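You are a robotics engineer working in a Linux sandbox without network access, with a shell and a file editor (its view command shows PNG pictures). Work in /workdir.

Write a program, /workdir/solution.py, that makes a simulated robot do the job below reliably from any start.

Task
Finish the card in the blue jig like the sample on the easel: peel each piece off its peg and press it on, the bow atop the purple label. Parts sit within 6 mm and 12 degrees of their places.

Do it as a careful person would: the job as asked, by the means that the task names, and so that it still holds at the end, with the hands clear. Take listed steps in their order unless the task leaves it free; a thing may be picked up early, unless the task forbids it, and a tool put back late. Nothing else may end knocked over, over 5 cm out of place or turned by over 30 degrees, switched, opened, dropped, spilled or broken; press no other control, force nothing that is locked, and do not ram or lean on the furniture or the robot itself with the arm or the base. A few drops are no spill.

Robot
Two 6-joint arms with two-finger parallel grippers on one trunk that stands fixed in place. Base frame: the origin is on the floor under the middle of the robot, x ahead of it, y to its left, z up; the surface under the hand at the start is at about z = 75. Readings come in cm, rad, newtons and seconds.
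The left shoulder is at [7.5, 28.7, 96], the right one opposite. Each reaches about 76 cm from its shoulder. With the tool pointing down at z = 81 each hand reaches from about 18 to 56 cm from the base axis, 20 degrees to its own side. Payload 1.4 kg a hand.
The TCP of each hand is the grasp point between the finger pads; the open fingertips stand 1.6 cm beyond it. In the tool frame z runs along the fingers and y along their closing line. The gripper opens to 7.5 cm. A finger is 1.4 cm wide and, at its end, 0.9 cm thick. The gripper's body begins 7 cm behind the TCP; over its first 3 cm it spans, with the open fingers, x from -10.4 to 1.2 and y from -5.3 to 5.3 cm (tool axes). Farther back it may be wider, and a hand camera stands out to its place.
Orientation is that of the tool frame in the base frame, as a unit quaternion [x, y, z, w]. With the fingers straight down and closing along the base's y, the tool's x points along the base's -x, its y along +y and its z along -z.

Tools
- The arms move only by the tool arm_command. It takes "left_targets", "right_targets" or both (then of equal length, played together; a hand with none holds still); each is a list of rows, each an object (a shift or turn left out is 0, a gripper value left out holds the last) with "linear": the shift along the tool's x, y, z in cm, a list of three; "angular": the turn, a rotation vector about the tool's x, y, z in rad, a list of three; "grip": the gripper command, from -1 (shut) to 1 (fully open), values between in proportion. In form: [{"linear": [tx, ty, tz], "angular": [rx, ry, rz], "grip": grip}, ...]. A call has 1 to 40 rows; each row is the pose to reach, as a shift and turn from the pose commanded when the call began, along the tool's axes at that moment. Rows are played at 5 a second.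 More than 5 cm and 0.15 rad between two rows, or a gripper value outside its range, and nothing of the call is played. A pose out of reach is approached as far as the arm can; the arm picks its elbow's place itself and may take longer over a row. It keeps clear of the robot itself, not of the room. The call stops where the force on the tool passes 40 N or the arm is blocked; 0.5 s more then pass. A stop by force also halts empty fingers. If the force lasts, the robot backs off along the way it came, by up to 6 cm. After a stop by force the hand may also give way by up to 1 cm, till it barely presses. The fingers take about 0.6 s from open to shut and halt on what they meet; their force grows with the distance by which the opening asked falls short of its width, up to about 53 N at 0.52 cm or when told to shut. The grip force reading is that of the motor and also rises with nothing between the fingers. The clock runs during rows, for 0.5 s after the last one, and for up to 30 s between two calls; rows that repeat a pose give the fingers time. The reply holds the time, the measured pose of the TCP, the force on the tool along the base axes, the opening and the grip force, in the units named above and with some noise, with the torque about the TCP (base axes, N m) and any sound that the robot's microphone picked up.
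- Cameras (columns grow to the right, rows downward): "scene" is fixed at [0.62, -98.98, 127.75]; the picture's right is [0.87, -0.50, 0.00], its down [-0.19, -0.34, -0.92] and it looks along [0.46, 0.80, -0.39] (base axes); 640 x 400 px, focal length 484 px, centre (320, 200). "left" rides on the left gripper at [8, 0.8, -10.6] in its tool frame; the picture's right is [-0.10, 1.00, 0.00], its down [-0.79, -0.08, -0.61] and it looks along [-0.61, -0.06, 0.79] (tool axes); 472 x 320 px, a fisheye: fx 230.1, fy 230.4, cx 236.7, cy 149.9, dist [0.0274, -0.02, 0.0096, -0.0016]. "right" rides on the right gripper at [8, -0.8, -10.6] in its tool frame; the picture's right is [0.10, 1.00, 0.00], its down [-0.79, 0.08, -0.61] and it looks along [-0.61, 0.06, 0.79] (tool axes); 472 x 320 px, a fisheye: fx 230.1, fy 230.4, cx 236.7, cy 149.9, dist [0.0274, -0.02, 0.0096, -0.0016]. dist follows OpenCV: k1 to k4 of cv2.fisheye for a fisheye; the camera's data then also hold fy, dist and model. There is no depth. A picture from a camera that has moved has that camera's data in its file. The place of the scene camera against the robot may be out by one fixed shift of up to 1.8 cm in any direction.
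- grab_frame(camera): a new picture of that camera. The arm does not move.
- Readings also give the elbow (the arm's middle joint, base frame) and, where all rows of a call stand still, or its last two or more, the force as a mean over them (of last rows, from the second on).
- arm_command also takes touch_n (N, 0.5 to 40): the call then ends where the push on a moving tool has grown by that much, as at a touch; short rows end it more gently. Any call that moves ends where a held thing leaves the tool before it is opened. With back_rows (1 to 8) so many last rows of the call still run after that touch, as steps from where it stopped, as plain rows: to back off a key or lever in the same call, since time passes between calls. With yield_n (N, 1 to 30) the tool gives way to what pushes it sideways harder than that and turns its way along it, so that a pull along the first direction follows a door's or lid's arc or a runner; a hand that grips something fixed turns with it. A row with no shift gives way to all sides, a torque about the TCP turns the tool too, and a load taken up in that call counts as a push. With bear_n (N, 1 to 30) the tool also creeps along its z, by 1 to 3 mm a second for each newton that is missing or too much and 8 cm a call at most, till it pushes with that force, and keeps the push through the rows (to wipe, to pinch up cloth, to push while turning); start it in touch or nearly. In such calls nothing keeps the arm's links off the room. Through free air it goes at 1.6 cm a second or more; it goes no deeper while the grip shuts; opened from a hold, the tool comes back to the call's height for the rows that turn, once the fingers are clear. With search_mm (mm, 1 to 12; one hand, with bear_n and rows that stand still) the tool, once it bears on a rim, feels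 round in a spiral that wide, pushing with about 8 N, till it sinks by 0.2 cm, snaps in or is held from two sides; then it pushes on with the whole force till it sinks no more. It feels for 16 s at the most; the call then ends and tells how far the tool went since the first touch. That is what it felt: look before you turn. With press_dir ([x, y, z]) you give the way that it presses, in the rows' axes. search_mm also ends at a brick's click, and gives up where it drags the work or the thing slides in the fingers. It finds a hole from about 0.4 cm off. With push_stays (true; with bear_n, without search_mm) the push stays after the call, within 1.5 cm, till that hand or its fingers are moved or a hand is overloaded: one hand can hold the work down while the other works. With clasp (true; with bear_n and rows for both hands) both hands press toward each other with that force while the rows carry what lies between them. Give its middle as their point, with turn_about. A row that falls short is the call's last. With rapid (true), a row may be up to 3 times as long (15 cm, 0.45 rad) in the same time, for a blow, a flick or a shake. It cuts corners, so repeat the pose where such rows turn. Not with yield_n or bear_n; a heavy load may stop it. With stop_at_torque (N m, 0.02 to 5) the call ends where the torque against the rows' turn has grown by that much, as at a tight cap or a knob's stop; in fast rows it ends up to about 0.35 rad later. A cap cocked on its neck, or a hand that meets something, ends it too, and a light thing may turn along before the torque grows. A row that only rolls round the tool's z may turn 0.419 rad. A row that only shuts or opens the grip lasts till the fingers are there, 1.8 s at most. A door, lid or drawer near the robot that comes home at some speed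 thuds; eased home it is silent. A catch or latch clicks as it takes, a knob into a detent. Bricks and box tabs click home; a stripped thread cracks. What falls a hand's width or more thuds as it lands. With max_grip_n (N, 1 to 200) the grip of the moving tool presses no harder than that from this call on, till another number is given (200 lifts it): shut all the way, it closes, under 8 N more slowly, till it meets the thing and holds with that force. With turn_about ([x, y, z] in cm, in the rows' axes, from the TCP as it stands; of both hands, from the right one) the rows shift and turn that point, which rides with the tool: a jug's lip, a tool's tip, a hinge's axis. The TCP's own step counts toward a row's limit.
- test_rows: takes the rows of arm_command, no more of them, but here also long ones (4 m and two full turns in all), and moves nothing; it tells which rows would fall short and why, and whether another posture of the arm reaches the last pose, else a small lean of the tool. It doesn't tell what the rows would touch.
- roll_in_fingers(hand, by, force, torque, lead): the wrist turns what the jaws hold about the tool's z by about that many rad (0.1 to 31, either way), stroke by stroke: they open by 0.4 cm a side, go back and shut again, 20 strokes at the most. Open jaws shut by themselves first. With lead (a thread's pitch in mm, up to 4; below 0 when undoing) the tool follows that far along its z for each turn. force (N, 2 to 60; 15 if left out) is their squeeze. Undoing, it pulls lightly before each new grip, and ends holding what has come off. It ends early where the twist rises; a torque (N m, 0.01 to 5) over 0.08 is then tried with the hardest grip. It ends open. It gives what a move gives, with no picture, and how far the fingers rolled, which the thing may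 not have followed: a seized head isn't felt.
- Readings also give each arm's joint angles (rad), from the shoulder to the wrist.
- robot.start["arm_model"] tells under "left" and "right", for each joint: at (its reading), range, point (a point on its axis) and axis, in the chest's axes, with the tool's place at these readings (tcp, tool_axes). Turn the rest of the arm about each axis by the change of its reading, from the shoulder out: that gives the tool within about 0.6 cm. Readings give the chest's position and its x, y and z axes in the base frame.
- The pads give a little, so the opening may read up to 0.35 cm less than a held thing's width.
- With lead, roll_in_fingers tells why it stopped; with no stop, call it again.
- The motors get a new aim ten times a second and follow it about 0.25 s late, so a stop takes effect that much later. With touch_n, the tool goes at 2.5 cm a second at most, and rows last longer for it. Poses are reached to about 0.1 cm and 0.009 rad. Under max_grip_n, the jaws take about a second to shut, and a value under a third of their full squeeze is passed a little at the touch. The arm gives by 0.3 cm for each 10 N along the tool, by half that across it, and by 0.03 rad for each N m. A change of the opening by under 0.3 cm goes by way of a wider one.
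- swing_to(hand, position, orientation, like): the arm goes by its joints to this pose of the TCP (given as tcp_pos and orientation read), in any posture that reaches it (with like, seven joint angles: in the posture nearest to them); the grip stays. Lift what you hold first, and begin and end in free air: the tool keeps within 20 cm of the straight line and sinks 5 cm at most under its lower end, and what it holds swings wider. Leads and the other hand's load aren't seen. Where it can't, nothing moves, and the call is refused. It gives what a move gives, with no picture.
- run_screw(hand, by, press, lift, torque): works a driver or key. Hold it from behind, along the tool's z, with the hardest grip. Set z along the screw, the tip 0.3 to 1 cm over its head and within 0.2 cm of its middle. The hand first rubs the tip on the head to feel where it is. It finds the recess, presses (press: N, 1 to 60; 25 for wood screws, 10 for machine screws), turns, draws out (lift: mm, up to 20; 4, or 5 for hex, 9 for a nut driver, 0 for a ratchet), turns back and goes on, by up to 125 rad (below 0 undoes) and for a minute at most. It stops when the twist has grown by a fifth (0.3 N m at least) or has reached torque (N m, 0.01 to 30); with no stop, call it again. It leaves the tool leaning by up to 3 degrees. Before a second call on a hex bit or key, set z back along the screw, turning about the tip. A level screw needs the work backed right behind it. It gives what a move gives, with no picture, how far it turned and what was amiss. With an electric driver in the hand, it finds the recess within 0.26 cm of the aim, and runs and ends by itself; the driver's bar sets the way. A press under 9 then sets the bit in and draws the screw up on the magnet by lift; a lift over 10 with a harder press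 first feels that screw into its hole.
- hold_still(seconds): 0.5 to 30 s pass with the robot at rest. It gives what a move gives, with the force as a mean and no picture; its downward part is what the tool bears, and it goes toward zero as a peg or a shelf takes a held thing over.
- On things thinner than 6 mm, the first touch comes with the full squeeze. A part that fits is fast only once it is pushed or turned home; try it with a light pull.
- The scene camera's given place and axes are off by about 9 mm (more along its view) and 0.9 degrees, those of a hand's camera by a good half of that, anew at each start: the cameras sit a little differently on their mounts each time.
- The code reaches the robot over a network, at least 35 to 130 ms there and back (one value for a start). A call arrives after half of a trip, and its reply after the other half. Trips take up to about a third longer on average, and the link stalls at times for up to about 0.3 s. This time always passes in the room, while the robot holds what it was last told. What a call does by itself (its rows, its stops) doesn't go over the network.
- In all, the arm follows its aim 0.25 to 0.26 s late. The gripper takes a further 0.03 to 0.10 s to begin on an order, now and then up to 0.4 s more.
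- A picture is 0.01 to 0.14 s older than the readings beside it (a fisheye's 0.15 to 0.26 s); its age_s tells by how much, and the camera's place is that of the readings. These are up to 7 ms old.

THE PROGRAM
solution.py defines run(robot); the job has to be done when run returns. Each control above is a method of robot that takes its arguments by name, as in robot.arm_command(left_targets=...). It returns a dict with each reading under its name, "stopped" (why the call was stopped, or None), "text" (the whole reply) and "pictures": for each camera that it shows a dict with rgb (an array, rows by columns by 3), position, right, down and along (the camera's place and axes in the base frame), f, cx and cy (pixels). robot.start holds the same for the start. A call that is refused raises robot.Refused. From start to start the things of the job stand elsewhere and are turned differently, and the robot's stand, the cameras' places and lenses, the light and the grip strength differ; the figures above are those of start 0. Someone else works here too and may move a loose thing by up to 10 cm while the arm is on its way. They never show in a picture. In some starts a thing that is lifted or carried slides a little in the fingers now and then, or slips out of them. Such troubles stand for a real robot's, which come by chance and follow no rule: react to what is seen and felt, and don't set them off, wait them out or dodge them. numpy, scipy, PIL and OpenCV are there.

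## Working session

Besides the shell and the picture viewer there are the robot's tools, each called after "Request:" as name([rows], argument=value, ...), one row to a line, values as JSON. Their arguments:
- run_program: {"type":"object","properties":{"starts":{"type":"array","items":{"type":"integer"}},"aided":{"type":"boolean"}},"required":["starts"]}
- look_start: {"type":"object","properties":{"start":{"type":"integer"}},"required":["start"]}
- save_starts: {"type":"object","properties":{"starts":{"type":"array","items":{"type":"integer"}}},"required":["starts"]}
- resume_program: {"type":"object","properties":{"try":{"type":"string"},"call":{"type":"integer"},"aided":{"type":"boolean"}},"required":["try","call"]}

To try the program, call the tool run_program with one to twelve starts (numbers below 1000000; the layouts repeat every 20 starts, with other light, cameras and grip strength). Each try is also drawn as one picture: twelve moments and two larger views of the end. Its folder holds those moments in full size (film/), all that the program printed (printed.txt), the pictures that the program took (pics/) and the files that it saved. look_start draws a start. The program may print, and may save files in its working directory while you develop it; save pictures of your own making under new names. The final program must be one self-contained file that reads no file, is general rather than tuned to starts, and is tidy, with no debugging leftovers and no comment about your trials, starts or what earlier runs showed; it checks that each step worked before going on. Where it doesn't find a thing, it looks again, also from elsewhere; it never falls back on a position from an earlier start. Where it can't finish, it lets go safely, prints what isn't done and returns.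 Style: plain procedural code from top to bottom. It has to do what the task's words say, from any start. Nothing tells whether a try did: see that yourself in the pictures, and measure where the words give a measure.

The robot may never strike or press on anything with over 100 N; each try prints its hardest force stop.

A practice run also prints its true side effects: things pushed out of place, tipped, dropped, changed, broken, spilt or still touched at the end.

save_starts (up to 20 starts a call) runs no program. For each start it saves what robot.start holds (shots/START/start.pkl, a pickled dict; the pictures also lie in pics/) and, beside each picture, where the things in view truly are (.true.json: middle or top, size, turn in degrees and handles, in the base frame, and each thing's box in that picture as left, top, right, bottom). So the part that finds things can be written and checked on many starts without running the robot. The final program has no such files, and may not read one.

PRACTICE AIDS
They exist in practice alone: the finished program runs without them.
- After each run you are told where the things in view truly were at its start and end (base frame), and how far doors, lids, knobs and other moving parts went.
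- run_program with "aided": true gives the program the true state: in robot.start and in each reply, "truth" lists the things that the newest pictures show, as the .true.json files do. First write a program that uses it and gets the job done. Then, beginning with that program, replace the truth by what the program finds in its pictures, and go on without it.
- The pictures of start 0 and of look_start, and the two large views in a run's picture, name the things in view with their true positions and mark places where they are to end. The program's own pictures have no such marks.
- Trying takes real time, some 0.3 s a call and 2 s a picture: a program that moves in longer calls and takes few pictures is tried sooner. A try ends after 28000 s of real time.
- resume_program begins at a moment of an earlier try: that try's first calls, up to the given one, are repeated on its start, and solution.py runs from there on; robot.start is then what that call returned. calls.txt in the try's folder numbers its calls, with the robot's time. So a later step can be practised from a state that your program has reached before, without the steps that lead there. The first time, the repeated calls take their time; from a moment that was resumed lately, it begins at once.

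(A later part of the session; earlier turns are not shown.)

```bash
cd /workdir; ls; ls src; wc -l src/*.py; diff -r src src_bak_052 | head -300
```

```text
__pycache__
all.pkl
build.sh
dev.py
easelL.npy
fing.py
lay.py
loc.py
mont.py
off.py
pics
runs
shots
shots.pkl
solution.py
src
src_bak_052
start0
sub.py
tex.pkl
tr.py
up.py
v
vb.py
00_head.py
10_geometry.py
20_arm.py
30_camera.py
40_map.py
45_pieces.py
50_survey.py
60_find.py
70_plan.py
80_act.py
bond.py
collect.py
deep.py
dev.py
logbot.py
probe.py
tilt.py
   78 src/00_head.py
   84 src/10_geometry.py
  175 src/20_arm.py
  218 src/30_camera.py
  121 src/40_map.py
  187 src/45_pieces.py
  117 src/50_survey.py
  116 src/60_find.py
  168 src/70_plan.py
  357 src/80_act.py
   35 src/bond.py
    6 src/collect.py
   16 src/deep.py
    1 src/dev.py
   81 src/logbot.py
   21 src/probe.py
   25 src/tilt.py
 1806 total
diff -r src/00_head.py src_bak_052/00_head.py
32,34d31
< # Boxes round the other parts: bounds, and heights above the tips. The wrist's motor counts from the axis of its roll.
< BODY = [((-10.4, 1.2, -5.3, 5.3), (8.6, 11.6)), ((-9, 1.2, -4, 4), (15, 20)), ((1.2, 9.7, -2.2, 2.2), (10.6, 15))]
< WRIST_MOTOR, ROLL_AXIS = [((-8.6, -3, -3.4, 3.4), (14.8, 21))], (-4.4, 0, 0)
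73,75d69
< # The stroke that turns a piece over on a peg: way past the peg, height, and share of the hand's lean; and those leans.
< PEG_STROKE = np.array([(-4.0, 3.05, 1), (-0.6, 3.05, 1), (0.4, 3.05, 1), (3.6, 3.05, 1), (4.2, 1.9, 0.85)])
< PEG_LEANS = np.radians([-45, -35, 35, 45, 52])
diff -r src/20_arm.py src_bak_052/20_arm.py
92c92
<     return reply["stopped"] or next((trouble for trouble in ("out of reach", "leant on") if trouble in reply["text"]), None)
---
>     return reply["stopped"] or ("out of reach" if "out of reach" in reply["text"] else None)
diff -r src/40_map.py src_bak_052/40_map.py
52,57c52,56
< def body_points(hand, q):
<     """Points round the gripper's body, its camera and the wrist's motor, which does not roll with the hand."""
<     body, motor = (np.concatenate([np.c_[rim, np.full(len(rim), -up)] for bounds, levels in parts for up in levels
<                                    for rim in [along_rim(box(*bounds), 1.6)]]) for parts in (BODY, WRIST_MOTOR))
<     motor = motor @ spin(-HANDS[hand] * q[..., 6]) + ROLL_AXIS
<     return np.concatenate([np.broadcast_to(body, q.shape[:-1] + body.shape), motor], -2)
---
> def body_points():
>     """Points round the gripper's body, the wrist and the camera."""
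>     rims = [((-10.4, 1.2, -5.3, 5.3), (8.6, 11.6)), ((-9, 1.2, -4, 4), (15, 20)), ((1.2, 9.7, -2.2, 2.2), (10.6, 15))]
>     return np.concatenate([np.c_[rim, np.full(len(rim), -up)] for bounds, levels in rims for up in levels
>                            for rim in [along_rim(box(*bounds), 1.6)]])
76,78c75,76
<     body = body_points(hand, joints_for(w, hand, poses)[0])
<     parts = [body, finger_points(gap(w, hand)), *filter(len, [w["load"].get(hand, [])])]
<     return np.min([clearance(w["wide"], poses, points).min(-1) for points in parts], 0)
---
>     points = [body_points(), finger_points(gap(w, hand)), w["load"].get(hand, np.zeros((0, 3)))]
>     return clearance(w["wide"], poses, np.concatenate(points)).min(-1)
106,107c104
<     cramped = clearance(w["wide"], poses, body_points(hand, q)).min(-1) < 0.4
<     return np.where((room < 0) | (push > 0) | cramped, np.inf, cost)
---
>     return np.where((room < 0) | (push > 0) | (clearance(w["wide"], poses, body_points()).min(-1) < 0.4), np.inf, cost)
diff -r src/70_plan.py src_bak_052/70_plan.py
133,168d132
< 
< 
< def peg_strokes(heights):
<     """The strokes over a peg that have room before it and a level place beyond, and the hand's lean in each."""
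<     peg, yaw, lean = combinations(np.arange(len(PEGS)), np.radians(np.arange(0, 360, 15)), PEG_LEANS)
<     way, height, share = PEG_STROKE.T
<     frames = flat(*np.array(PEGS)[peg].T, 0, yaw)[:, None] @ flat(-np.outer(np.sign(lean), way), 0, height)
<     strokes = frames @ pose(pointing_down(0, np.outer(lean, share)), np.zeros(3))
<     area = lattice(*2 * [np.linspace(-2.2, 2.2, 9)]).reshape(-1, 3)
<     before, beyond = (height_at(heights, carry(frames[:, end], area)) for end in (0, -1))
<     free = (before.max(1) < 1.1) & (np.ptp(beyond, axis=1) < 0.05) & (rise(heights, strokes, [3.0]).max(1) < 0.1)
<     return strokes[free], lean[free]
< 
< 
< def choose_turning(w, piece):
<     """The hand, the grasp and the stroke that turn a piece over best, or None.
< 
<     The piece is to hang steeply and far enough to meet the peg; fingers that cannot straddle the peg pass over it."""
<     heights, found = widened(obstacles(w, piece), 0.15), []
<     ways, (strokes, lean) = grasps(piece, piece["pose"], heights, MAKESHIFT), peg_strokes(heights)
<     held = inv(ways["pose"]) @ piece["pose"]
<     rim, slant = carry(held, piece["outline"]), np.arcsin(held[:, 0, 2])
<     ends = np.sign(lean)[:, None, None] * (rim[..., 0] + 0.45 * np.clip(slant / 0.35, -1, 1)[:, None]) / np.cos(slant)[:, None]
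<     reach = ends.max(-1)
<     aside = np.average(rim[..., 1] + 0 * ends, -1, ends > reach[..., None] - 0.3)
<     straddle = ways["width"] / 2 - np.abs(aside) > 1.1
<     awkward = 25 * (1.3 - np.abs(lean[:, None] + slant)).clip(0) + 10 * (2.4 - 0.9 * straddle - reach).clip(0)
<     for hand in HANDS if awkward.size else []:
<         cost = ways["cost"] + effort(w, hand, ways["pose"]) + retrial(piece, hand, ways["pose"])
<         cost = np.where(reach < 3.3, cost + effort(w, hand, strokes).max(1)[:, None] + awkward, np.inf)
<         j, i = np.unravel_index(cost.argmin(), cost.shape)
<         stroke = strokes[j] @ flat(0, -aside[j, i], 0)
<         stroke[:-1, 2, 3] -= 0.5 * straddle[j, i]
<         stroke[:2, 2, 3] = np.maximum(stroke[:2, 2, 3], reach[j, i] + 0.6)
<         found.append({key: values[i] for key, values in ways.items()} | {"hand": hand, "cost": cost[j, i], "stroke": stroke})
<     return min((grasp for grasp in found if grasp["cost"] < np.inf), key=lambda grasp: grasp["cost"], default=None)
diff -r src/80_act.py src_bak_052/80_act.py
195,212d194
< def turn_over(w, piece):
<     """Draw the hanging end of a piece across a peg, so that it swings over between the pads, and lay it down beyond."""
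<     grasp = choose_turning(w, piece)
<     if grasp is None:
<         move_piece(w, piece, False)
<     elif pick(w, piece, grasp) is not None:
<         hand, stroke = grasp["hand"], grasp["stroke"]
<         lose(piece)
<         redraw(w)
<         if travel(w, hand, raised(stroke[0], 1.5)):
<             look(w, hand)
<             if settle(w, hand, stroke[0]):
<                 follow(w, hand, stroke[1:], 0.25)
<         set_gap(w, hand, gap(w, hand) + 0.8)
<         piece.update(last=tuple(tips(w, hand)[:2, 3].round()), failed=[])
<         back_off(w, hand)
< 
< 
diff -r src/deep.py src_bak_052/deep.py
1a2
> def find_easel(w): draw_maps(w)
3,16c4,21
<     global MAKESHIFT
<     search(w)
<     for name,MAKESHIFT in (("bow",False),("bow",True),("bow",False),("bow",True),("moon",False),("bat",False)):
<         p=w['pieces'][name]
<         if p['pose'] is None: continue
<         T=p['pose']
<         if not measure(w,p): p['pose']=T
<         turn_over(w,p)
<         if p['pose'] is None:
<             views=[]
<             for _ in range(2): views+=filter(None,[look_at(w,np.array([*p['last'],1.0]),17.5,views)])
<             say('PEEL result',name,w['robot'].true(name),'#%d'%w['robot'].n)
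<             t=w['robot'].truth[NAMES[name]]; c=w['robot'].truth['bare black card']; d=np.array(t['centre'])-c['centre']
<             p['pose']=flat(-d[1],d[0],t['centre'][2]-75+(0.2 if name!='bow' else -0.1),np.radians(t['yaw']+90+180*(t['tilt']>90))); redraw(w)
---
>     hand='right'; take_turn(w,hand)
>     def probe(x,y,yaw,lean):
>         goal=pose(pointing_down(np.radians(yaw),np.radians(lean)),[x,y,0.0])
>         if not travel(w,hand,above(w,hand,goal,3.2)): return
>         look(w,hand)
>         for h in (1.6,1.1): glide(w,hand,above(w,hand,goal,h),0.6); look(w,hand)
>         r0=w['reading']
>         for z in np.arange(0.9,-0.5,-0.15):
>             st=glide(w,hand,raised(goal,z),0.2)
>             if st or bearing(w,hand)>6: break
>         r=w['reading']; T=tips(w,hand); v=look(w,hand)
>         say('PROBE',x,y,lean,'gap',gap(w,hand),show(T),'seen',show(v['tips']),v['agree'],'F',r[hand+'_contact_force'],'tq',np.array(r[hand+'_ft_torque'])-r0[hand+'_ft_torque'],'read x %.2f'%read_tips(w,hand,joints(w,hand))[0][0,3],st)
>         lift(w,hand,3)
>     set_gap(w,hand,1.5)
>     for lean in (-8,-12,-16):
>         for d in (0.9,1.2): probe(17.6,-7.92-d,90,lean)
>     for lean in (-8,-12,-16):
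>         for d in (0.9,1.2): probe(14,7.92+d,-90,lean)
diff -r src/logbot.py src_bak_052/logbot.py
14,16c14
<         for t in r.get('truth') or []:
<             old=s.truth.get(t['name']); s.truth[t['name']]=t
<             if old and 'button' not in t['name'] and t['name'] not in [v for k,v in NAMES.items() if k!='easel'] and np.linalg.norm(np.array(old['centre'])-t['centre'])>0.25: say('MOVED',t['name'],old['centre'],t['centre'],'#%d'%s.n)
---
>         for t in r.get('truth') or []: s.truth[t['name']]=t
64,65d61
< wrap('choose_turning',None,lambda g,w,p:say('GRASP',p['name'],'ready turn',g and '%s cost %.1f final 0 fall 0 w %.1f/%.1f lean %d %s'%(g['hand'],g['cost'],g['width'],g['opening'],np.degrees(np.arcsin(-g['pose'][2,0])),show(g['pose'])),g and [show(T) for T in g['stroke']],g and np.degrees(np.arcsin(-g['stroke'][0,2,0]))))
< wrap('turn_over',None,lambda r,w,p:say('PEEL turned',p['name'],w['robot'].true(p['name']),'#%d'%w['robot'].n))
```

```bash
cd /workdir; cat src/00_head.py src/10_geometry.py src/20_arm.py
```

```text
"""Finish the card in the blue jig: take each piece, lay it in its place and press it on.

Lengths are in cm. The card's frame has its origin on the table under the middle of the card,
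x to the card's right, y to its top and z up.
"""
from itertools import product

import cv2
import numpy as np
from numpy.linalg import inv
from scipy.ndimage import map_coordinates, maximum_filter1d
from scipy.optimize import least_squares
from scipy.spatial.transform import Rotation
from scipy.special import ndtr

UP = np.array([0.0, 0.0, 1.0])
HANDS = {"left": 1, "right": -1}
TABLE_Z = 75.0
SAG = 0.4

# The gripper, in the tool's axes from the fingertips; a finger's y counts outward from its pad.
TIP = 1.6
FULL_GAP = 7.5
JOINT_SPARE = np.array([0.1, 0.1, 0.0, 0.45, 0.03, 0.1, 0.06])
FINGER_OUTLINE = [(-3.59, 0, -4.5), (-2.09, 0, -2.1), (-0.4, 0, -0.05), (0.6, 0, 0), (0.6, 0.3, 0),
                  (0.88, 0.61, -3.06), (0.92, 1.96, -6.4)]
FINGER_PARTS = [FINGER_OUTLINE[1:6] + [(0.88, 0, -3.06)],
                FINGER_OUTLINE[:2] + FINGER_OUTLINE[5:] + [(-6.5, 0, -8), (0.9, 0, -8), (0.9, 2.3, -7.5)]]
# The steps that enclose a finger: height above the tip, back, front, thickness, and the number of points along and across.
FINGER_LEVELS = [(-0.04, -0.72, 0.72, 0.9, 3, 3), (1.12, -3.15, 0.9, 1.0, 6, 2), (2.9, -5.1, 1.0, 1.4, 8, 2),
                 (4.7, -7.2, 1.0, 2.0, 6, 2), (6.4, -9.0, 1.0, 2.4, 6, 2)]
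# Boxes round the other parts: bounds, and heights above the tips. The wrist's motor counts from the axis of its roll.
BODY = [((-10.4, 1.2, -5.3, 5.3), (8.6, 11.6)), ((-9, 1.2, -4, 4), (15, 20)), ((1.2, 9.7, -2.2, 2.2), (10.6, 15))]
WRIST_MOTOR, ROLL_AXIS = [((-8.6, -3, -3.4, 3.4), (14.8, 21))], (-4.4, 0, 0)
BODY_EDGE = (1.2, 0, -8.2)
CAMERA_AXES = {hand: [(-0.0975 * side, 0.9952, 0), (-0.787, -0.077 * side, -0.612), (-0.609, -0.0596 * side, 0.791)]
               for hand, side in HANDS.items()}

COLOURS = {name: np.array(rgb, float) for name, rgb in {
    "card": (46, 36, 38), "jig": (92, 138, 165), "mat": (190, 151, 158), "wood": (207, 172, 127),
    "white": (240, 236, 228), "tape": (110, 170, 155), "brown": (115, 88, 58), "grey": (135, 133, 128),
    "yellow": (262, 255, 145), "purple": (117, 67, 148), "orange": (250, 148, 63), "lilac": (175, 123, 200),
    "green": (165, 195, 95), "navy": (90, 82, 112), "black": (52, 50, 50), "shade": (105, 78, 83)}.items()}

# The station's plates: colour, colour around it, bounds (x0, x1, y0, y1), height of top and of foot.
PLATES = [("card", "jig", (-5.44, 5.44, -7.05, 7.05), 0.8, 0.8),
          ("jig", "mat", (-6.86, 6.86, -8.46, 8.46), 0.8, 0.0),
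          ("wood", "mat", (10.6, 32.43, -7.92, 7.92), 0.6, 0.0),
          ("mat", "white", (-27.6, 34.98, -11.48, 12.97), 0.0, 0.0)]

PEGS = [(14.3, 3.98), (22.3, 3.98), (29.5, 3.98), (14.3, -4.5), (22.1, -4.5), (29.0, -4.5)]
PEG_RADIUS, PEG_TOP = 0.6, 2.55
# Room left for the tools behind the mat (bounds, height), and for the easel until its place is known.
KEEP_OUT = [((0.1, 2.9, 17.1, 19.9), 9.5), ((16, 23, 19.7, 25), 6.5), ((16, 23, 25, 34), 8.5), ((34.5, 63, 20.5, 40), 2.0),
            ((-40, -4, 24, 50), 18.0)]
EASEL_ROOM = ((-30, -7, -11, 22), 15.3)
# The easel about the middle of its foot: half width, half depth, height, and the slope and middle of the sample.
EASEL_X, EASEL_Y, EASEL_TOP, SAMPLE_SLOPE, SAMPLE_MIDDLE = 6.8, 6.1, 15.0, 0.956, (0, -1.32, 6.28)
TABLE_EDGE = -12.0
# The slab that carries the arms (base frame), and the distance from it that the arms keep with these parts of the hand.
SLAB_FRONT, SLAB_BOTTOM, SLAB_TOP, SLAB_SPARE = 15.0, 79.8, 85.0, 1.6
SHELL = [((-9.4, 0.7, -6.1, 6.1), (5.0, 6.2, 7.4, 8.7)), ((-7.4, 0.9, -3.1, 3.1), (10, 12, 14, 16, 19, 22)),
         ((7.7, 9.4, -1.6, 1.6), (12.6, 14, 15.5))]
CELL, MAP_ORIGIN, MAP_SHAPE = 0.1, np.array([-45.0, -60.0]), (1100, 1200)

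# Where the left hand stops to look for the station (x, y, yaw; base frame); the right one mirrors it.
FIRST_LOOKS = [[(37, 12, -0.5), (35, 26, -0.6)], [(42, 10, -1.0), (33, 30, 0.3)], [(30, 14, 0.0), (42, 32, -1.2)]]
SURVEY = [(20, 9), (33, -6), (4, -4), (33, 9), (20, -6), (8, 8), (42, 0), (25, 18), (10, 17), (-4, 10), (42, 14)]
LEANS = np.radians([-30, -20, -10, 0, 10, 20, 30])
GRIP_N, PRESS_N = 7.5, 13
# The long piece that serves to rake others out from under the slab, the dip of its far end and the length of a stroke.
RAKE, RAKE_DIP, RAKE_STROKE = "banner", 0.18, 3.8
# The stroke that turns a piece over on a peg: way past the peg, height, and share of the hand's lean; and those leans.
PEG_STROKE = np.array([(-4.0, 3.05, 1), (-0.6, 3.05, 1), (0.4, 3.05, 1), (3.6, 3.05, 1), (4.2, 1.9, 0.85)])
PEG_LEANS = np.radians([-45, -35, 35, 45, 52])
# Tries for each piece, and the cost above which a grasp waits until the pieces round it are out of the way.
TRIES, AWKWARD = 16, 16


# ---------------------------------------------------------------- geometry

def pose(R, p):
    R, p = np.asarray(R, float), np.asarray(p, float)
    T = np.zeros(np.broadcast_shapes(R.shape[:-2], p.shape[:-1]) + (4, 4))
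    T[..., :3, :3], T[..., :3, 3], T[..., 3, 3] = R, p, 1
    return T


def turn(v):
    """Rotation matrices of rotation vectors."""
    v = np.array(v, float)
    return Rotation.from_rotvec(v.reshape(-1, 3)).as_matrix().reshape(v.shape + (3,))


def rotation_vector(R):
    return Rotation.from_matrix(np.array(R).reshape(-1, 3, 3)).as_rotvec().reshape(R.shape[:-1])


def spin(angle):
    return turn(np.multiply.outer(angle, UP))


def flat(x, y, z, yaw=0.0):
    return pose(spin(yaw), np.stack(np.broadcast_arrays(x, y, z), -1))


def heading(T):
    return np.arctan2(T[..., 1, 0], T[..., 0, 0])


def carry(T, points):
    """Points (n by 3) taken through one pose or through a stack of poses."""
    return points @ np.swapaxes(T[..., :3, :3], -1, -2) + T[..., None, :3, 3]


def nudge(T, x):
    """T turned about its own origin by x[:3] and shifted by x[3:], in the outer axes."""
    return pose(turn(x[..., :3]) @ T[..., :3, :3], T[..., :3, 3] + x[..., 3:])


def difference(A, B):
    """The nudge that takes B to A."""
    R = A[..., :3, :3] @ np.swapaxes(B[..., :3, :3], -1, -2)
    return np.concatenate([rotation_vector(R), A[..., :3, 3] - B[..., :3, 3]], -1)


def raised(T, height):
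    return flat(0, 0, height) @ T


def pointing_down(yaw, lean=0.0):
    """Tool axes with the camera behind the fingers, as seen along yaw, and the tips leaning ahead."""
    return spin(yaw) @ np.diag([-1.0, 1, -1]) @ turn(np.multiply.outer(lean, [0, -1.0, 0]))


def box(x0, x1, y0, y1):
    return np.array([[x0, y0], [x1, y0], [x1, y1], [x0, y1]], float)


def oval(x, y, rx, ry):
    a = np.linspace(0, 2 * np.pi, 48, endpoint=False)
    return np.c_[x + rx * np.cos(a), y + ry * np.sin(a)]


def along_rim(corners, step):
    """Points round a polygon, at most a step apart."""
    return np.concatenate([np.linspace(a, b, int(np.linalg.norm(b - a) / step) + 1, endpoint=False)
                           for a, b in zip(corners, np.roll(corners, -1, 0))])


def lattice(xs, ys, z=0.0):
    return np.stack(np.broadcast_arrays(*np.meshgrid(xs, ys), z), -1).astype(float)


def combinations(*values):
    return [column.ravel() for column in np.meshgrid(*values)]


def soft(error, scale):
    """Residuals whose squares let outliers count for little."""
    return np.sign(error) * np.sqrt(np.log1p((error / scale) ** 2))


# ---------------------------------------------------------------- the arms
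# Poses are those of the fingertips in the card's frame unless a name says otherwise.

def read_tips(w, hand, q):
    """Where the motors put the fingertips (base frame), and the Jacobian there."""
    model = w["start"]["arm_model"][hand]
    T, joints = pose(np.array(w["start"]["chest axes"]).T, w["start"]["chest position"]), []
    for i, (axis, point, at) in enumerate(zip(np.array(model["axis"]), np.array(model["point"]), model["at"])):
        R = turn(np.multiply.outer(q[..., i] - at, axis))
        T = T @ pose(R, point - R @ point)
        joints.append((T[..., :3, :3] @ axis, T[..., :3, :3] @ point + T[..., :3, 3]))
    T = T @ pose(np.array(model["tool_axes"]).T, model["tcp"]) @ flat(0, 0, TIP)
    return T, np.stack([np.concatenate([a, np.cross(a, T[..., :3, 3] - p)], -1) for a, p in joints], -1)


def error_modes(T, J):
    """How likely offsets of the joints, of the tool and of the station shift the fingertips."""
    H = np.zeros(J.shape[:-1] + (16,))
    H[..., :7] = 0.035 * J
    H[..., :3, 7:10], H[..., 3:, 10:13] = 0.01 * T[..., :3, :3], 0.2 * T[..., :3, :3]
    H[..., 3:, 13:] = np.eye(3)
    return H


def true_tips(w, hand, q):
    """Where the fingertips really are, by what the hand's camera has shown so far."""
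    fit = w["fit"][hand]
    T, J = read_tips(w, hand, q)
    nearby = np.exp(-((q - fit["q"]) ** 2).sum(-1) / 0.5)[..., None]
    return inv(w["station"]) @ nudge(T, error_modes(T, J) @ fit["offsets"] + nearby * fit["rest"]), J


def blank_fit():
    return {"A": np.eye(16), "b": np.zeros(16), "offsets": np.zeros(16), "q": 0.0, "rest": np.zeros(6), "views": 0}


def learn_tips(w, hand, q, seen):
    fit = w["fit"][hand]
    T, J = read_tips(w, hand, q)
    H, error = error_modes(T, J), difference(w["station"] @ seen, T)
    weight = np.repeat([0.006, 0.15], 3) ** -2
    fit["A"] += H.T @ (weight[:, None] * H)
    fit["b"] += H.T @ (weight * error)
    offsets = np.linalg.solve(fit["A"], fit["b"])
    fit.update(offsets=offsets, q=q, rest=error - H @ offsets, views=fit["views"] + 1)


def joints_for(w, hand, goal):
    """Joint angles for the poses, and how far they stay inside the joints' ranges (below 0: out of reach)."""
    model = w["start"]["arm_model"][hand]
    low, high = np.array(model["range"]).T
    q = np.zeros(goal.shape[:-2] + (7,)) + model["at"]
    weight = np.repeat([20.0, 1.0], 3)
    for _ in range(14):
        T, J = true_tips(w, hand, q)
        error = (weight * difference(w["station"] @ goal, w["station"] @ T))[..., None]
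        Jt = np.swapaxes(J, -1, -2) * weight
        step = np.linalg.solve(Jt @ np.swapaxes(Jt, -1, -2) + np.eye(7), Jt @ error)[..., 0]
        q = q + np.clip(step, -0.6, 0.6)
        q[..., :6] = np.clip(q[..., :6], (low + JOINT_SPARE / 2)[:6], high[:6])
        q[..., 6] = (q[..., 6] + np.pi) % (2 * np.pi) - np.pi
    room = np.minimum(q - low, high - q) - JOINT_SPARE
    return q, np.where(np.abs(error).max((-1, -2)) < 0.1, room[..., high > low].min(-1), -1.0)


def joints(w, hand):
    return np.array(w["reading"][hand + "_joint angles"])


def tips(w, hand):
    return true_tips(w, hand, joints(w, hand))[0]


def gap(w, hand):
    return w["reading"][hand + "_finger_gap"]


def bearing(w, hand):
    """The upward force on the tool."""
    return w["reading"][hand + "_contact_force"][2]


def command(w, hand, rows, **options):
    """Play the rows; gives the reason for a stop, or None."""
    try:
        w["reading"] = reply = w["robot"].arm_command(**{hand + "_targets": rows}, **options)
    except w["robot"].Refused as refusal:
        return f"refused: {refusal}"
    if "left the tool" in (reply["stopped"] or ""):
        w["load"].pop(hand, None)
    return reply["stopped"] or next((trouble for trouble in ("out of reach", "leant on") if trouble in reply["text"]), None)


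def rest(w, hand):
    """Wait until the arm stands still."""
    for _ in range(6):
        before = joints(w, hand)
        w["reading"] = w["robot"].hold_still(seconds=0.5)
        if np.abs(joints(w, hand) - before).max() < 0.005:
            return


def follow(w, hand, path, step, **options):
    """Go through the poses in rows of at most step cm."""
    q = np.concatenate([[joints(w, hand)], joints_for(w, hand, path)[0]])
    short = difference(path, true_tips(w, hand, q[1:])[0])
    if short[:, 5].max() > 0.6 or np.abs(short * [10, 10, 10, 1, 1, 1]).max() > 3:
        return "out of reach"
    read, fine = read_tips(w, hand, q)[0] @ flat(0, 0, -TIP), []
    for last, T in zip(read, read[1:]):
        move = difference(T, last)
        count = int(max(np.linalg.norm(move[3:]) / step, np.linalg.norm(move[:3]) / 0.13)) + 1
        fine += [nudge(last, move * (i + 1) / count) for i in range(count)]
    origin = read[0]
    while fine:
        local = inv(origin) @ np.array(fine[:38])
        count = int(np.argmax(np.r_[np.abs(heading(local)) > 2.6, True]))
        rows = [{"linear": T[:3, 3].tolist(), "angular": rotation_vector(T[:3, :3]).tolist()} for T in local[:count]]
        origin, fine = fine[count - 1], fine[count:]
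        stopped = command(w, hand, rows + rows[-1:], **options)
        if stopped:
            return stopped
    return None


def glide(w, hand, goal, step=1.5, **options):
    return follow(w, hand, goal[None], step, **options)


def is_at(w, hand, goal, distance, angle):
    miss = difference(goal, tips(w, hand))
    return np.linalg.norm(miss[3:] * [1, 1, 0.6]) < distance and np.linalg.norm(miss[:3]) < angle


def settle(w, hand, goal):
    """Close in on a pose nearby, against the joints' friction. True when there."""
    for _ in range(4):
        if is_at(w, hand, goal, 0.12, 0.025) or glide(w, hand, goal, 0.8):
            break
    return is_at(w, hand, goal, 0.35, 0.06)


def travel(w, hand, goal):
    """Go to a pose by a way that the wrist can turn and that passes over everything. True when there."""
    loaded = holds(w, hand)
    for attempt in range(3):
        here, q = tips(w, hand), joints(w, hand)
        there = joints_for(w, hand, goal)[0]
        move = goal[:3, 3] - here[:3, 3]
        share = np.linspace(0, 1, int(max(np.linalg.norm(move) / 2.5, np.abs(there - q).max() / 0.1)) + 2)[:, None]
        path = true_tips(w, hand, q + share * (there - q))[0]
        straight = pose(path[:, :3, :3], here[:3, 3] + share * move)
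        if attempt < 2 and joints_for(w, hand, straight)[1].min() > -0.15:
            path = straight
        path[-1] = goal
        if len(path) > 2:
            path[:, 2, 3] += maximum_filter1d(np.maximum(0, 1.2 - headroom(w, path, hand)), 3)
            path = off_slab(w, hand, path, 0.7 + attempt)
            path[:, 2, 3] += maximum_filter1d(np.maximum(0, 1.2 - headroom(w, path, hand)), 3)
        stopped = follow(w, hand, np.concatenate([path, goal[None]]), 3.0 if loaded else 4.0)
        if not stopped and is_at(w, hand, goal, 1.0, 0.08):
            return True
        if loaded and not holds(w, hand):
            break
    return False


def holds(w, hand):
    return hand in w["load"] and gap(w, hand) > 0.6


def set_gap(w, hand, width, force=200):
    return command(w, hand, [{"grip": float(np.clip(2 * width / FULL_GAP - 1, -1, 1))}] * 2, max_grip_n=force)
```

```bash
cd /workdir; cat src/30_camera.py src/40_map.py
```

```text
# ---------------------------------------------------------------- the hand cameras

def project(view, camera, points):
    """Pixels of points, by the fisheye model."""
    X = (points - camera[:3, 3]) @ camera[:3, :3]
    radius = np.hypot(X[..., 0], X[..., 1]) + 1e-9
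    angle = np.arctan2(radius, X[..., 2])
    scale = angle * np.polyval([*view["dist"][::-1], 1], angle ** 2) / radius
    return np.stack([view["cx"] + view["f"] * scale * X[..., 0], view["cy"] + view["fy"] * scale * X[..., 1]], -1)


def sample(image, pixels):
    return cv2.remap(image, pixels.astype(np.float32), None, cv2.INTER_LINEAR)


def as_view(w, hand, reply):
    picture = reply["pictures"][hand]
    return dict(picture, hand=hand, q=joints(w, hand), gap=gap(w, hand), image=picture["rgb"].astype(np.float32))


def snap(w, hand):
    return as_view(w, hand, w["robot"].grab_frame(camera=hand))


def free_pixels(view, mount):
    """1 where the picture shows the room, 0 on the gripper and outside the lens."""
    rows, columns = np.indices(view["image"].shape[:2])
    free = (np.hypot(columns - view["cx"], rows - view["cy"]) < 240).astype(np.float32)
    for side in (-1, 1):
        for part in FINGER_PARTS:
            outline = project(view, mount, (np.array(part) + [0, view["gap"] / 2, 0]) * [1, side, 1])
            cv2.fillConvexPoly(free, cv2.convexHull(outline.round().astype(np.int32)), 0)
    free[int(project(view, mount, np.array(BODY_EDGE))[1]):] = 0
    return cv2.erode(free, np.ones((3, 3)), borderValue=0)


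def table_pixels(w, view):
    """1 where the picture shows the table, 0 on the gripper, the slab and its shadow, the floor, the tools and the easel."""
    rows, columns = np.indices(view["free"].shape)
    x, y = (columns - view["cx"]) / view["f"], (rows - view["cy"]) / view["fy"]
    radius = np.hypot(x, y) + 1e-9
    angle = radius / np.polyval([*view["dist"][::-1], 1], radius ** 2)
    rays = np.dstack([x * np.sin(angle) / radius, y * np.sin(angle) / radius, np.cos(angle)]) @ view["camera"][:3, :3].T
    eye = view["camera"][:3, 3]
    points = eye - rays * eye[2] / np.minimum(rays[..., 2:], -0.01)
    lit = carry(w["station"], points)[..., 0] > SLAB_FRONT + 0.5
    tall, shown = w["fixed"] * (w["fixed"] > w["ground"]), (points[..., 1] > TABLE_EDGE) & lit & in_sight(w, eye, points)
    for z in np.arange(0.1, min(8, eye[2])):
        shown &= height_at(tall, points + (eye - points) * z / eye[2]) < z
    return view["free"] * shown


def edge_profiles(view, camera, points, along, reach):
    """Pixel lines across the model's edges, in half-pixel steps, with their directions."""
    pixels = project(view, camera, points)
    tangent = project(view, camera, points + 0.02 * along) - pixels
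    normal = tangent[:, ::-1] * [-1, 1] / np.linalg.norm(tangent, axis=1)[:, None]
    steps = np.arange(-reach - 3, reach + 3.1, 0.5)
    return pixels[:, None] + steps[:, None] * normal[:, None], normal, np.exp(-0.5 * (steps[6:-6] / reach) ** 2)


def edge_pixels(image, lines, normal, best):
    """The place of the colour step, to a fraction of a pixel, in the best window of each line."""
    window = lines[np.arange(len(lines))[:, None], best[:, None] + np.arange(13)]
    colours = sample(image, window)
    rise = colours[:, -1:] - colours[:, :1]
    share = ((colours - colours[:, :1]) * rise).sum(-1) / ((rise ** 2).sum(-1) + 1e-6)
    return window[:, 0] + 0.5 * (12.5 - np.clip(share, 0, 1).sum(1))[:, None] * normal


def fit_edges(view, prior, spread, reaches, find_edges):
    """The camera pose near the prior that lays a model on its edges, and how many of them then agree."""
    x, agree = np.zeros(6), 0
    for reach in reaches:
        points, pixels, normal = find_edges(nudge(prior, x), reach)

        def miss(x):
            return ((project(view, nudge(prior, x), points) - pixels) * normal).sum(1)

        x = least_squares(lambda x: np.r_[soft(miss(x), reach / 5), x / np.repeat(spread, 3)], x, max_nfev=8).x
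        agree = int((np.abs(miss(x)) < 0.8).sum())
    return nudge(prior, x), agree


def calibrate_mount(w, hand, views):
    """The camera's true pose on the hand, from the dark fingers' outline against the brightest background."""
    view = views[0]
    read = pose(np.array([view["right"], view["down"], view["along"]]).T, view["position"])
    prior = inv(read_tips(w, hand, view["q"])[0]) @ read
    prior[:3, :3] = turn(rotation_vector(np.array(CAMERA_AXES[hand]).T))
    image = np.max([v["image"] for v in views], 0)
    grey = image.mean(2) * 200 / np.percentile(image.mean(2), 85)
    points, along = [], []
    for side in (-1, 1):
        corners = (np.array(FINGER_OUTLINE) + [0, view["gap"] / 2, 0]) * [1, side, 1]
        for a, b in zip(corners, corners[1:]):
            count = int(np.clip(6 * np.linalg.norm(b - a), 2, 11))
            points += [a + (b - a) * (i + 0.5) / count for i in range(count)]
            along += [side * (a - b)] * count
    points, along = np.array(points), np.array(along)

    def find_edges(camera, reach):
        lines, normal, near = edge_profiles(view, camera, points, along, reach)
        g = sample(grey, lines)
        score = (g[:, 8:-4] - g[:, 4:-8]) * (g[:, :-12] < 105) * (g[:, 12:] > g[:, :-12] + 45) * near
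        good = score.max(1) > 10
        return points[good], edge_pixels(image, lines, normal, score.argmax(1))[good], normal[good]

    w["mount"][hand], agree = fit_edges(view, prior, (0.004, 0.2), (18, 12, 7, 4, 3), find_edges)
    return agree > 0.5 * len(points)


def tint(colour):
    """Two hue values and, weighted less, the brightness."""
    log = np.log(np.asarray(colour, np.float32) + 15)
    return np.stack([log[..., 0] - log[..., 1], log[..., 2] - log[..., 1], 0.3 * log.mean(-1)], -1)


def station_edges():
    """Points along the edges of plates and peg tops: x, y, top, foot, outward x and y, colours in and out."""
    edges = []
    for inner, outer, bounds, top, foot in PLATES:
        corners = box(*bounds)
        for a, b in zip(corners, np.roll(corners, -1, 0)):
            length = np.linalg.norm(b - a)
            edges += [[*(a + (b - a) * s / length), top, foot, *((b - a)[::-1] * [1, -1] / length),
                       *COLOURS[inner], *COLOURS[outer]] for s in np.arange(0.3, length - 0.2, 0.5)]
    edges += [[*(peg + PEG_RADIUS * out), PEG_TOP, PEG_TOP, *out, *COLOURS["white"], *COLOURS["wood"]]
              for peg in PEGS for out in oval(0, 0, 1, 1)[::4]]
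    return np.array(edges)


def locate_camera(w, view, prior, spread, reaches):
    """The camera's pose in the card's frame, from the station's edges."""
    tints, edges = tint(cv2.GaussianBlur(view["image"], (0, 0), 0.7)), w["edges"]
    inner, outer = (tint(np.minimum(view["gain"] * edges[:, None, i:i + 3], 255)) for i in (6, 9))
    change, outward = outer - inner, np.c_[edges[:, 4:6], np.zeros(len(edges))]

    def find_edges(camera, reach):
        points = edges[:, :3].copy()
        facing = ((camera[:3, 3] - points) * outward).sum(1) > 0
        points[facing, 2] = edges[facing, 3]
        lines, normal, near = edge_profiles(view, camera, points, np.cross(UP, outward), reach)
        t, free = sample(tints, lines), sample(view["free"], lines) > 0.99
        jump = t[:, 12:] - t[:, :-12]
        alike = (jump * change).sum(-1) > 0.75 * np.linalg.norm(jump, axis=-1) * np.linalg.norm(change, axis=-1)
        level = (t * change).sum(-1) / ((change ** 2).sum(-1) + 1e-4)
        inside = np.exp(-((t[:, :-12] - inner) ** 2).sum(-1) / 0.18)
        score = (level[:, 8:-4] - level[:, 4:-8]) * alike * inside * free[:, 12:] * free[:, :-12] * near
        good = score.max(1) > 0.1
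        return points[good], edge_pixels(view["image"], lines, normal, score.argmax(1))[good], normal[good]

    return fit_edges(view, prior, spread, reaches, find_edges)


def picture_gain(view, camera):
    """Brightness and colour cast of a picture, from the jig, the board and the mat."""
    points = lattice(np.arange(-12, 34.5, 0.4), np.arange(-11, 12.5, 0.4), 0.5)
    pixels = project(view, camera, points)
    colours, open_ = sample(view["image"], pixels), sample(view["free"], pixels) > 0.99
    ratios = [np.ones((20, 3))]
    for name, _, (x0, x1, y0, y1), _, _ in PLATES[1:]:
        within = (x0 < points[..., 0]) & (points[..., 0] < x1) & (y0 < points[..., 1]) & (points[..., 1] < y1)
        alike = np.linalg.norm((tint(colours) - tint(COLOURS[name]))[..., :2], axis=-1) < 0.15
        ratios.append(colours[open_ & within & alike] / COLOURS[name])
    ratios = np.concatenate(ratios)
    return np.median(ratios / ratios.mean(1)[:, None], 0) * np.percentile(ratios.mean(1), 60)


def place_view(w, view):
    """Find where a picture was taken from, and learn from it how the arm's readings err."""
    hand, mount = view["hand"], w["mount"][view["hand"]]
    prior = true_tips(w, hand, view["q"])[0]
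    view["free"] = free_pixels(view, mount)
    view["gain"] = picture_gain(view, prior @ mount)
    edges = w["edges"][:, :3]
    shown = (sample(view["free"], project(view, prior @ mount, edges[None]))[0] > 0.99)
    enough = max(25, 0.4 * (shown & in_sight(w, (prior @ mount)[:3, 3], edges)).sum())
    camera, view["agree"] = locate_camera(w, view, prior @ mount, (0.012, 0.2), (12, 7, 4, 3))
    if view["agree"] < enough or not w["fit"][hand]["views"]:
        guesses = [nudge(prior, np.array([a, b, 0, 0, 0, 0])) for a in (-0.06, 0, 0.06) for b in (-0.06, 0, 0.06)]
        camera, view["agree"] = max((locate_camera(w, view, g @ mount, (0.05, 1.0), (24, 16, 10, 6, 4, 3))
                                     for g in guesses), key=lambda found: found[1])
        enough = max(enough, 100)
    view["located"], view["enough"] = view["agree"] >= enough, enough
    if view["located"]:
        learn_tips(w, hand, view["q"], camera @ inv(mount))
    view["tips"] = true_tips(w, hand, view["q"])[0]
    view["camera"] = view["tips"] @ mount
    return view


def look(w, hand):
    rest(w, hand)
    return place_view(w, snap(w, hand))


def guess_station(w, view):
    """Roughly where the jig and the board lie (base frame), by their colours, and how well they match."""
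    mount, cell = w["mount"][view["hand"]], 0.5
    ground = lattice(np.arange(-30, 110, cell), np.arange(-80, 80, cell), TABLE_Z)
    pixels = project(view, read_tips(w, view["hand"], view["q"])[0] @ mount, ground)
    tints, free = tint(sample(view["image"], pixels)), sample(free_pixels(view, mount), pixels)
    masks = {p[0]: np.exp(-((tints - tint(COLOURS[p[0]])) ** 2).sum(-1) / 0.04) * free for p in PLATES}
    best = (0.0, None)
    for yaw in np.radians(np.arange(-180, 180, 6)):
        plan = np.full((145, 145), -1, np.int16)
        for index in reversed(range(len(PLATES))):
            corners = box(*PLATES[index][2]) @ spin(yaw)[:2, :2].T
            cv2.fillConvexPoly(plan, (corners / cell + 72).round().astype(np.int32), index)
        score = sum(cv2.matchTemplate(masks[p[0]], np.float32(plan == i), cv2.TM_CCORR) / np.sqrt((plan == i).sum())
                    for i, p in enumerate(PLATES))
        _, value, _, (column, row) = cv2.minMaxLoc(score)
        if value > best[0]:
            best = (value, flat(*ground[row + 72, column + 72], yaw))
    return best


# ---------------------------------------------------------------- what is in the way

def paint(heights, outline, level):
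    """Raise the height map to a level within an outline."""
    corners = ((outline[:, :2] - MAP_ORIGIN) / CELL).round().astype(np.int32)
    inside = cv2.fillPoly(np.zeros(MAP_SHAPE, np.uint8), [corners], 1) > 0
    heights[inside] = np.maximum(heights[inside], level)


def height_at(heights, points):
    cells = np.clip((points[..., :2] - MAP_ORIGIN) / CELL + 0.5, 0, np.array(MAP_SHAPE[::-1]) - 1).astype(int)
    return heights[cells[..., 1], cells[..., 0]]


def draw_maps(w):
    """Heights of what a piece can lie on (ground), and of all that the hand must keep off (fixed)."""
    w["ground"] = np.zeros(MAP_SHAPE, np.float32)
    for _, _, bounds, top, _ in PLATES:
        paint(w["ground"], box(*bounds), top)
    for x, y in PEGS:
        paint(w["ground"], oval(x, y, PEG_RADIUS, PEG_RADIUS), PEG_TOP)
    w["fixed"] = w["ground"].copy()
    for bounds, top in KEEP_OUT + [EASEL_ROOM] * (w["easel"] is None):
        paint(w["fixed"], box(*bounds), top)
    for y in np.arange(-EASEL_Y, EASEL_Y, 0.4) if w["easel"] is not None else []:
        face = SAMPLE_MIDDLE[2] + (y - SAMPLE_MIDDLE[1]) * np.tan(SAMPLE_SLOPE)
        outline = np.c_[box(-EASEL_X, EASEL_X, y, EASEL_Y), np.zeros(4)]
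        paint(w["fixed"], carry(w["easel"], outline), min(face + 2.5, EASEL_TOP))
    redraw(w)


def widened(heights, margin):
    size = 2 * round(margin / CELL) + 1
    return cv2.dilate(heights, cv2.getStructuringElement(cv2.MORPH_ELLIPSE, (size, size)))


def obstacles(w, but=None, loose=True):
    """Heights of the station and of the pieces, but for one; without loose, only of those that are pressed on."""
    heights = w["fixed"].copy()
    for piece in w["pieces"].values():
        if piece is not but and piece["pose"] is not None and (loose or piece["pressed"]):
            outline = carry(piece["pose"], piece["outline"])
            paint(heights, outline, outline[:, 2].max() + piece["thick"] - piece["face"])
    return heights


def redraw(w):
    w["wide"] = widened(obstacles(w), 0.8)


def body_points(hand, q):
    """Points round the gripper's body, its camera and the wrist's motor, which does not roll with the hand."""
    body, motor = (np.concatenate([np.c_[rim, np.full(len(rim), -up)] for bounds, levels in parts for up in levels
                                   for rim in [along_rim(box(*bounds), 1.6)]]) for parts in (BODY, WRIST_MOTOR))
    motor = motor @ spin(-HANDS[hand] * q[..., 6]) + ROLL_AXIS
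    return np.concatenate([np.broadcast_to(body, q.shape[:-1] + body.shape), motor], -2)


def finger_points(opening):
    """Points of both fingers' skins, the tips' first, for one opening or an array of openings."""
    levels = [lattice(np.linspace(back, front, count), np.linspace(0, thick, rows), -up).reshape(-1, 3)
              for up, back, front, thick, count, rows in FINGER_LEVELS]
    points = np.concatenate(levels)[:, None] + np.multiply.outer(opening, [0, 0.5, 0])[..., None, None, :]
    return (points * [[1, 1, 1], [1, -1, 1]]).reshape(np.shape(opening) + (-1, 3))


def clearance(heights, poses, points):
    """How far each point of the hand is above the height map, at each pose."""
    placed = carry(poses, points)
    return placed[..., 2] - height_at(heights, placed)


def headroom(w, poses, hand):
    """The least height of the hand, and of what it holds, above anything within a margin."""
    body = body_points(hand, joints_for(w, hand, poses)[0])
    parts = [body, finger_points(gap(w, hand)), *filter(len, [w["load"].get(hand, [])])]
    return np.min([clearance(w["wide"], poses, points).min(-1) for points in parts], 0)


def slab_push(w, hand, q, spare=0.0):
    """How far ahead the hand must go from these joint angles to keep off the slab (below 0: it is clear)."""
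    shell = [np.c_[box(*bounds), np.full(4, -up)] for bounds, levels in SHELL for up in levels]
    points = carry(read_tips(w, hand, q)[0], np.concatenate([finger_points(5.0), *shell]))
    apart = np.maximum(points[..., 2] - SLAB_TOP, SLAB_BOTTOM - points[..., 2]).clip(0)
    reach = (SLAB_SPARE + spare) ** 2 - apart ** 2
    return np.where(reach > 0, SLAB_FRONT + np.sqrt(np.abs(reach)) - points[..., 0], -9).max(-1)


def off_slab(w, hand, path, spare=0.0):
    """The poses, moved ahead as far as the slab asks."""
    push = maximum_filter1d(slab_push(w, hand, joints_for(w, hand, path)[0], spare).clip(0), 3)
    return pose(np.eye(3), push[:, None] * w["station"][0, :3]) @ path


def above(w, hand, goal, height):
    return off_slab(w, hand, raised(goal, height)[None])[0]


def effort(w, hand, poses):
    """How awkward the poses are for an arm; inf where it cannot take them."""
    q, room = joints_for(w, hand, poses)
    push, across = slab_push(w, hand, q), -HANDS[hand] * (w["station"] @ poses)[..., 1, 3]
    cost = 10 * np.maximum(0, 0.2 - room) + 1.5 * np.maximum(0, push + 1) + 0.2 * np.maximum(0, across - 8)
    cost += 3 * np.maximum(0, 1.0 - q[..., 3]) + 15 * np.maximum(0, 0.7 - q[..., 3]) + 0.15 * np.abs(q[..., 6])
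    cramped = clearance(w["wide"], poses, body_points(hand, q)).min(-1) < 0.4
    return np.where((room < 0) | (push > 0) | cramped, np.inf, cost)


def in_sight(w, eyes, points, spare=0.15):
    """Whether the robot's slab leaves the lines from eyes to points free."""
    eyes, points = (p @ w["station"][:3, :3].T + w["station"][:3, 3] for p in (eyes, points))
    shares = np.clip([(eyes[..., 2] - z) / (eyes[..., 2] - points[..., 2]) for z in (SLAB_BOTTOM, SLAB_TOP)], 0, 1)
    return (eyes[..., 0] + shares * (points[..., 0] - eyes[..., 0])).min(0) > SLAB_FRONT + SLAB_SPARE + spare


def blindness(w, hand, poses):
    """A cost for poses from which the camera sees too little of the station to tell where it is."""
    X = carry(inv(poses @ w["mount"][hand]), w["edges"][::4, :3])
    shown = (np.abs(X[..., 0]) < 1.2 * X[..., 2]) & (np.abs(X[..., 1] + 0.1 * X[..., 2]) < 0.6 * X[..., 2])
    return 3 * np.maximum(0, 1 - shown.sum(-1) / 30)
```

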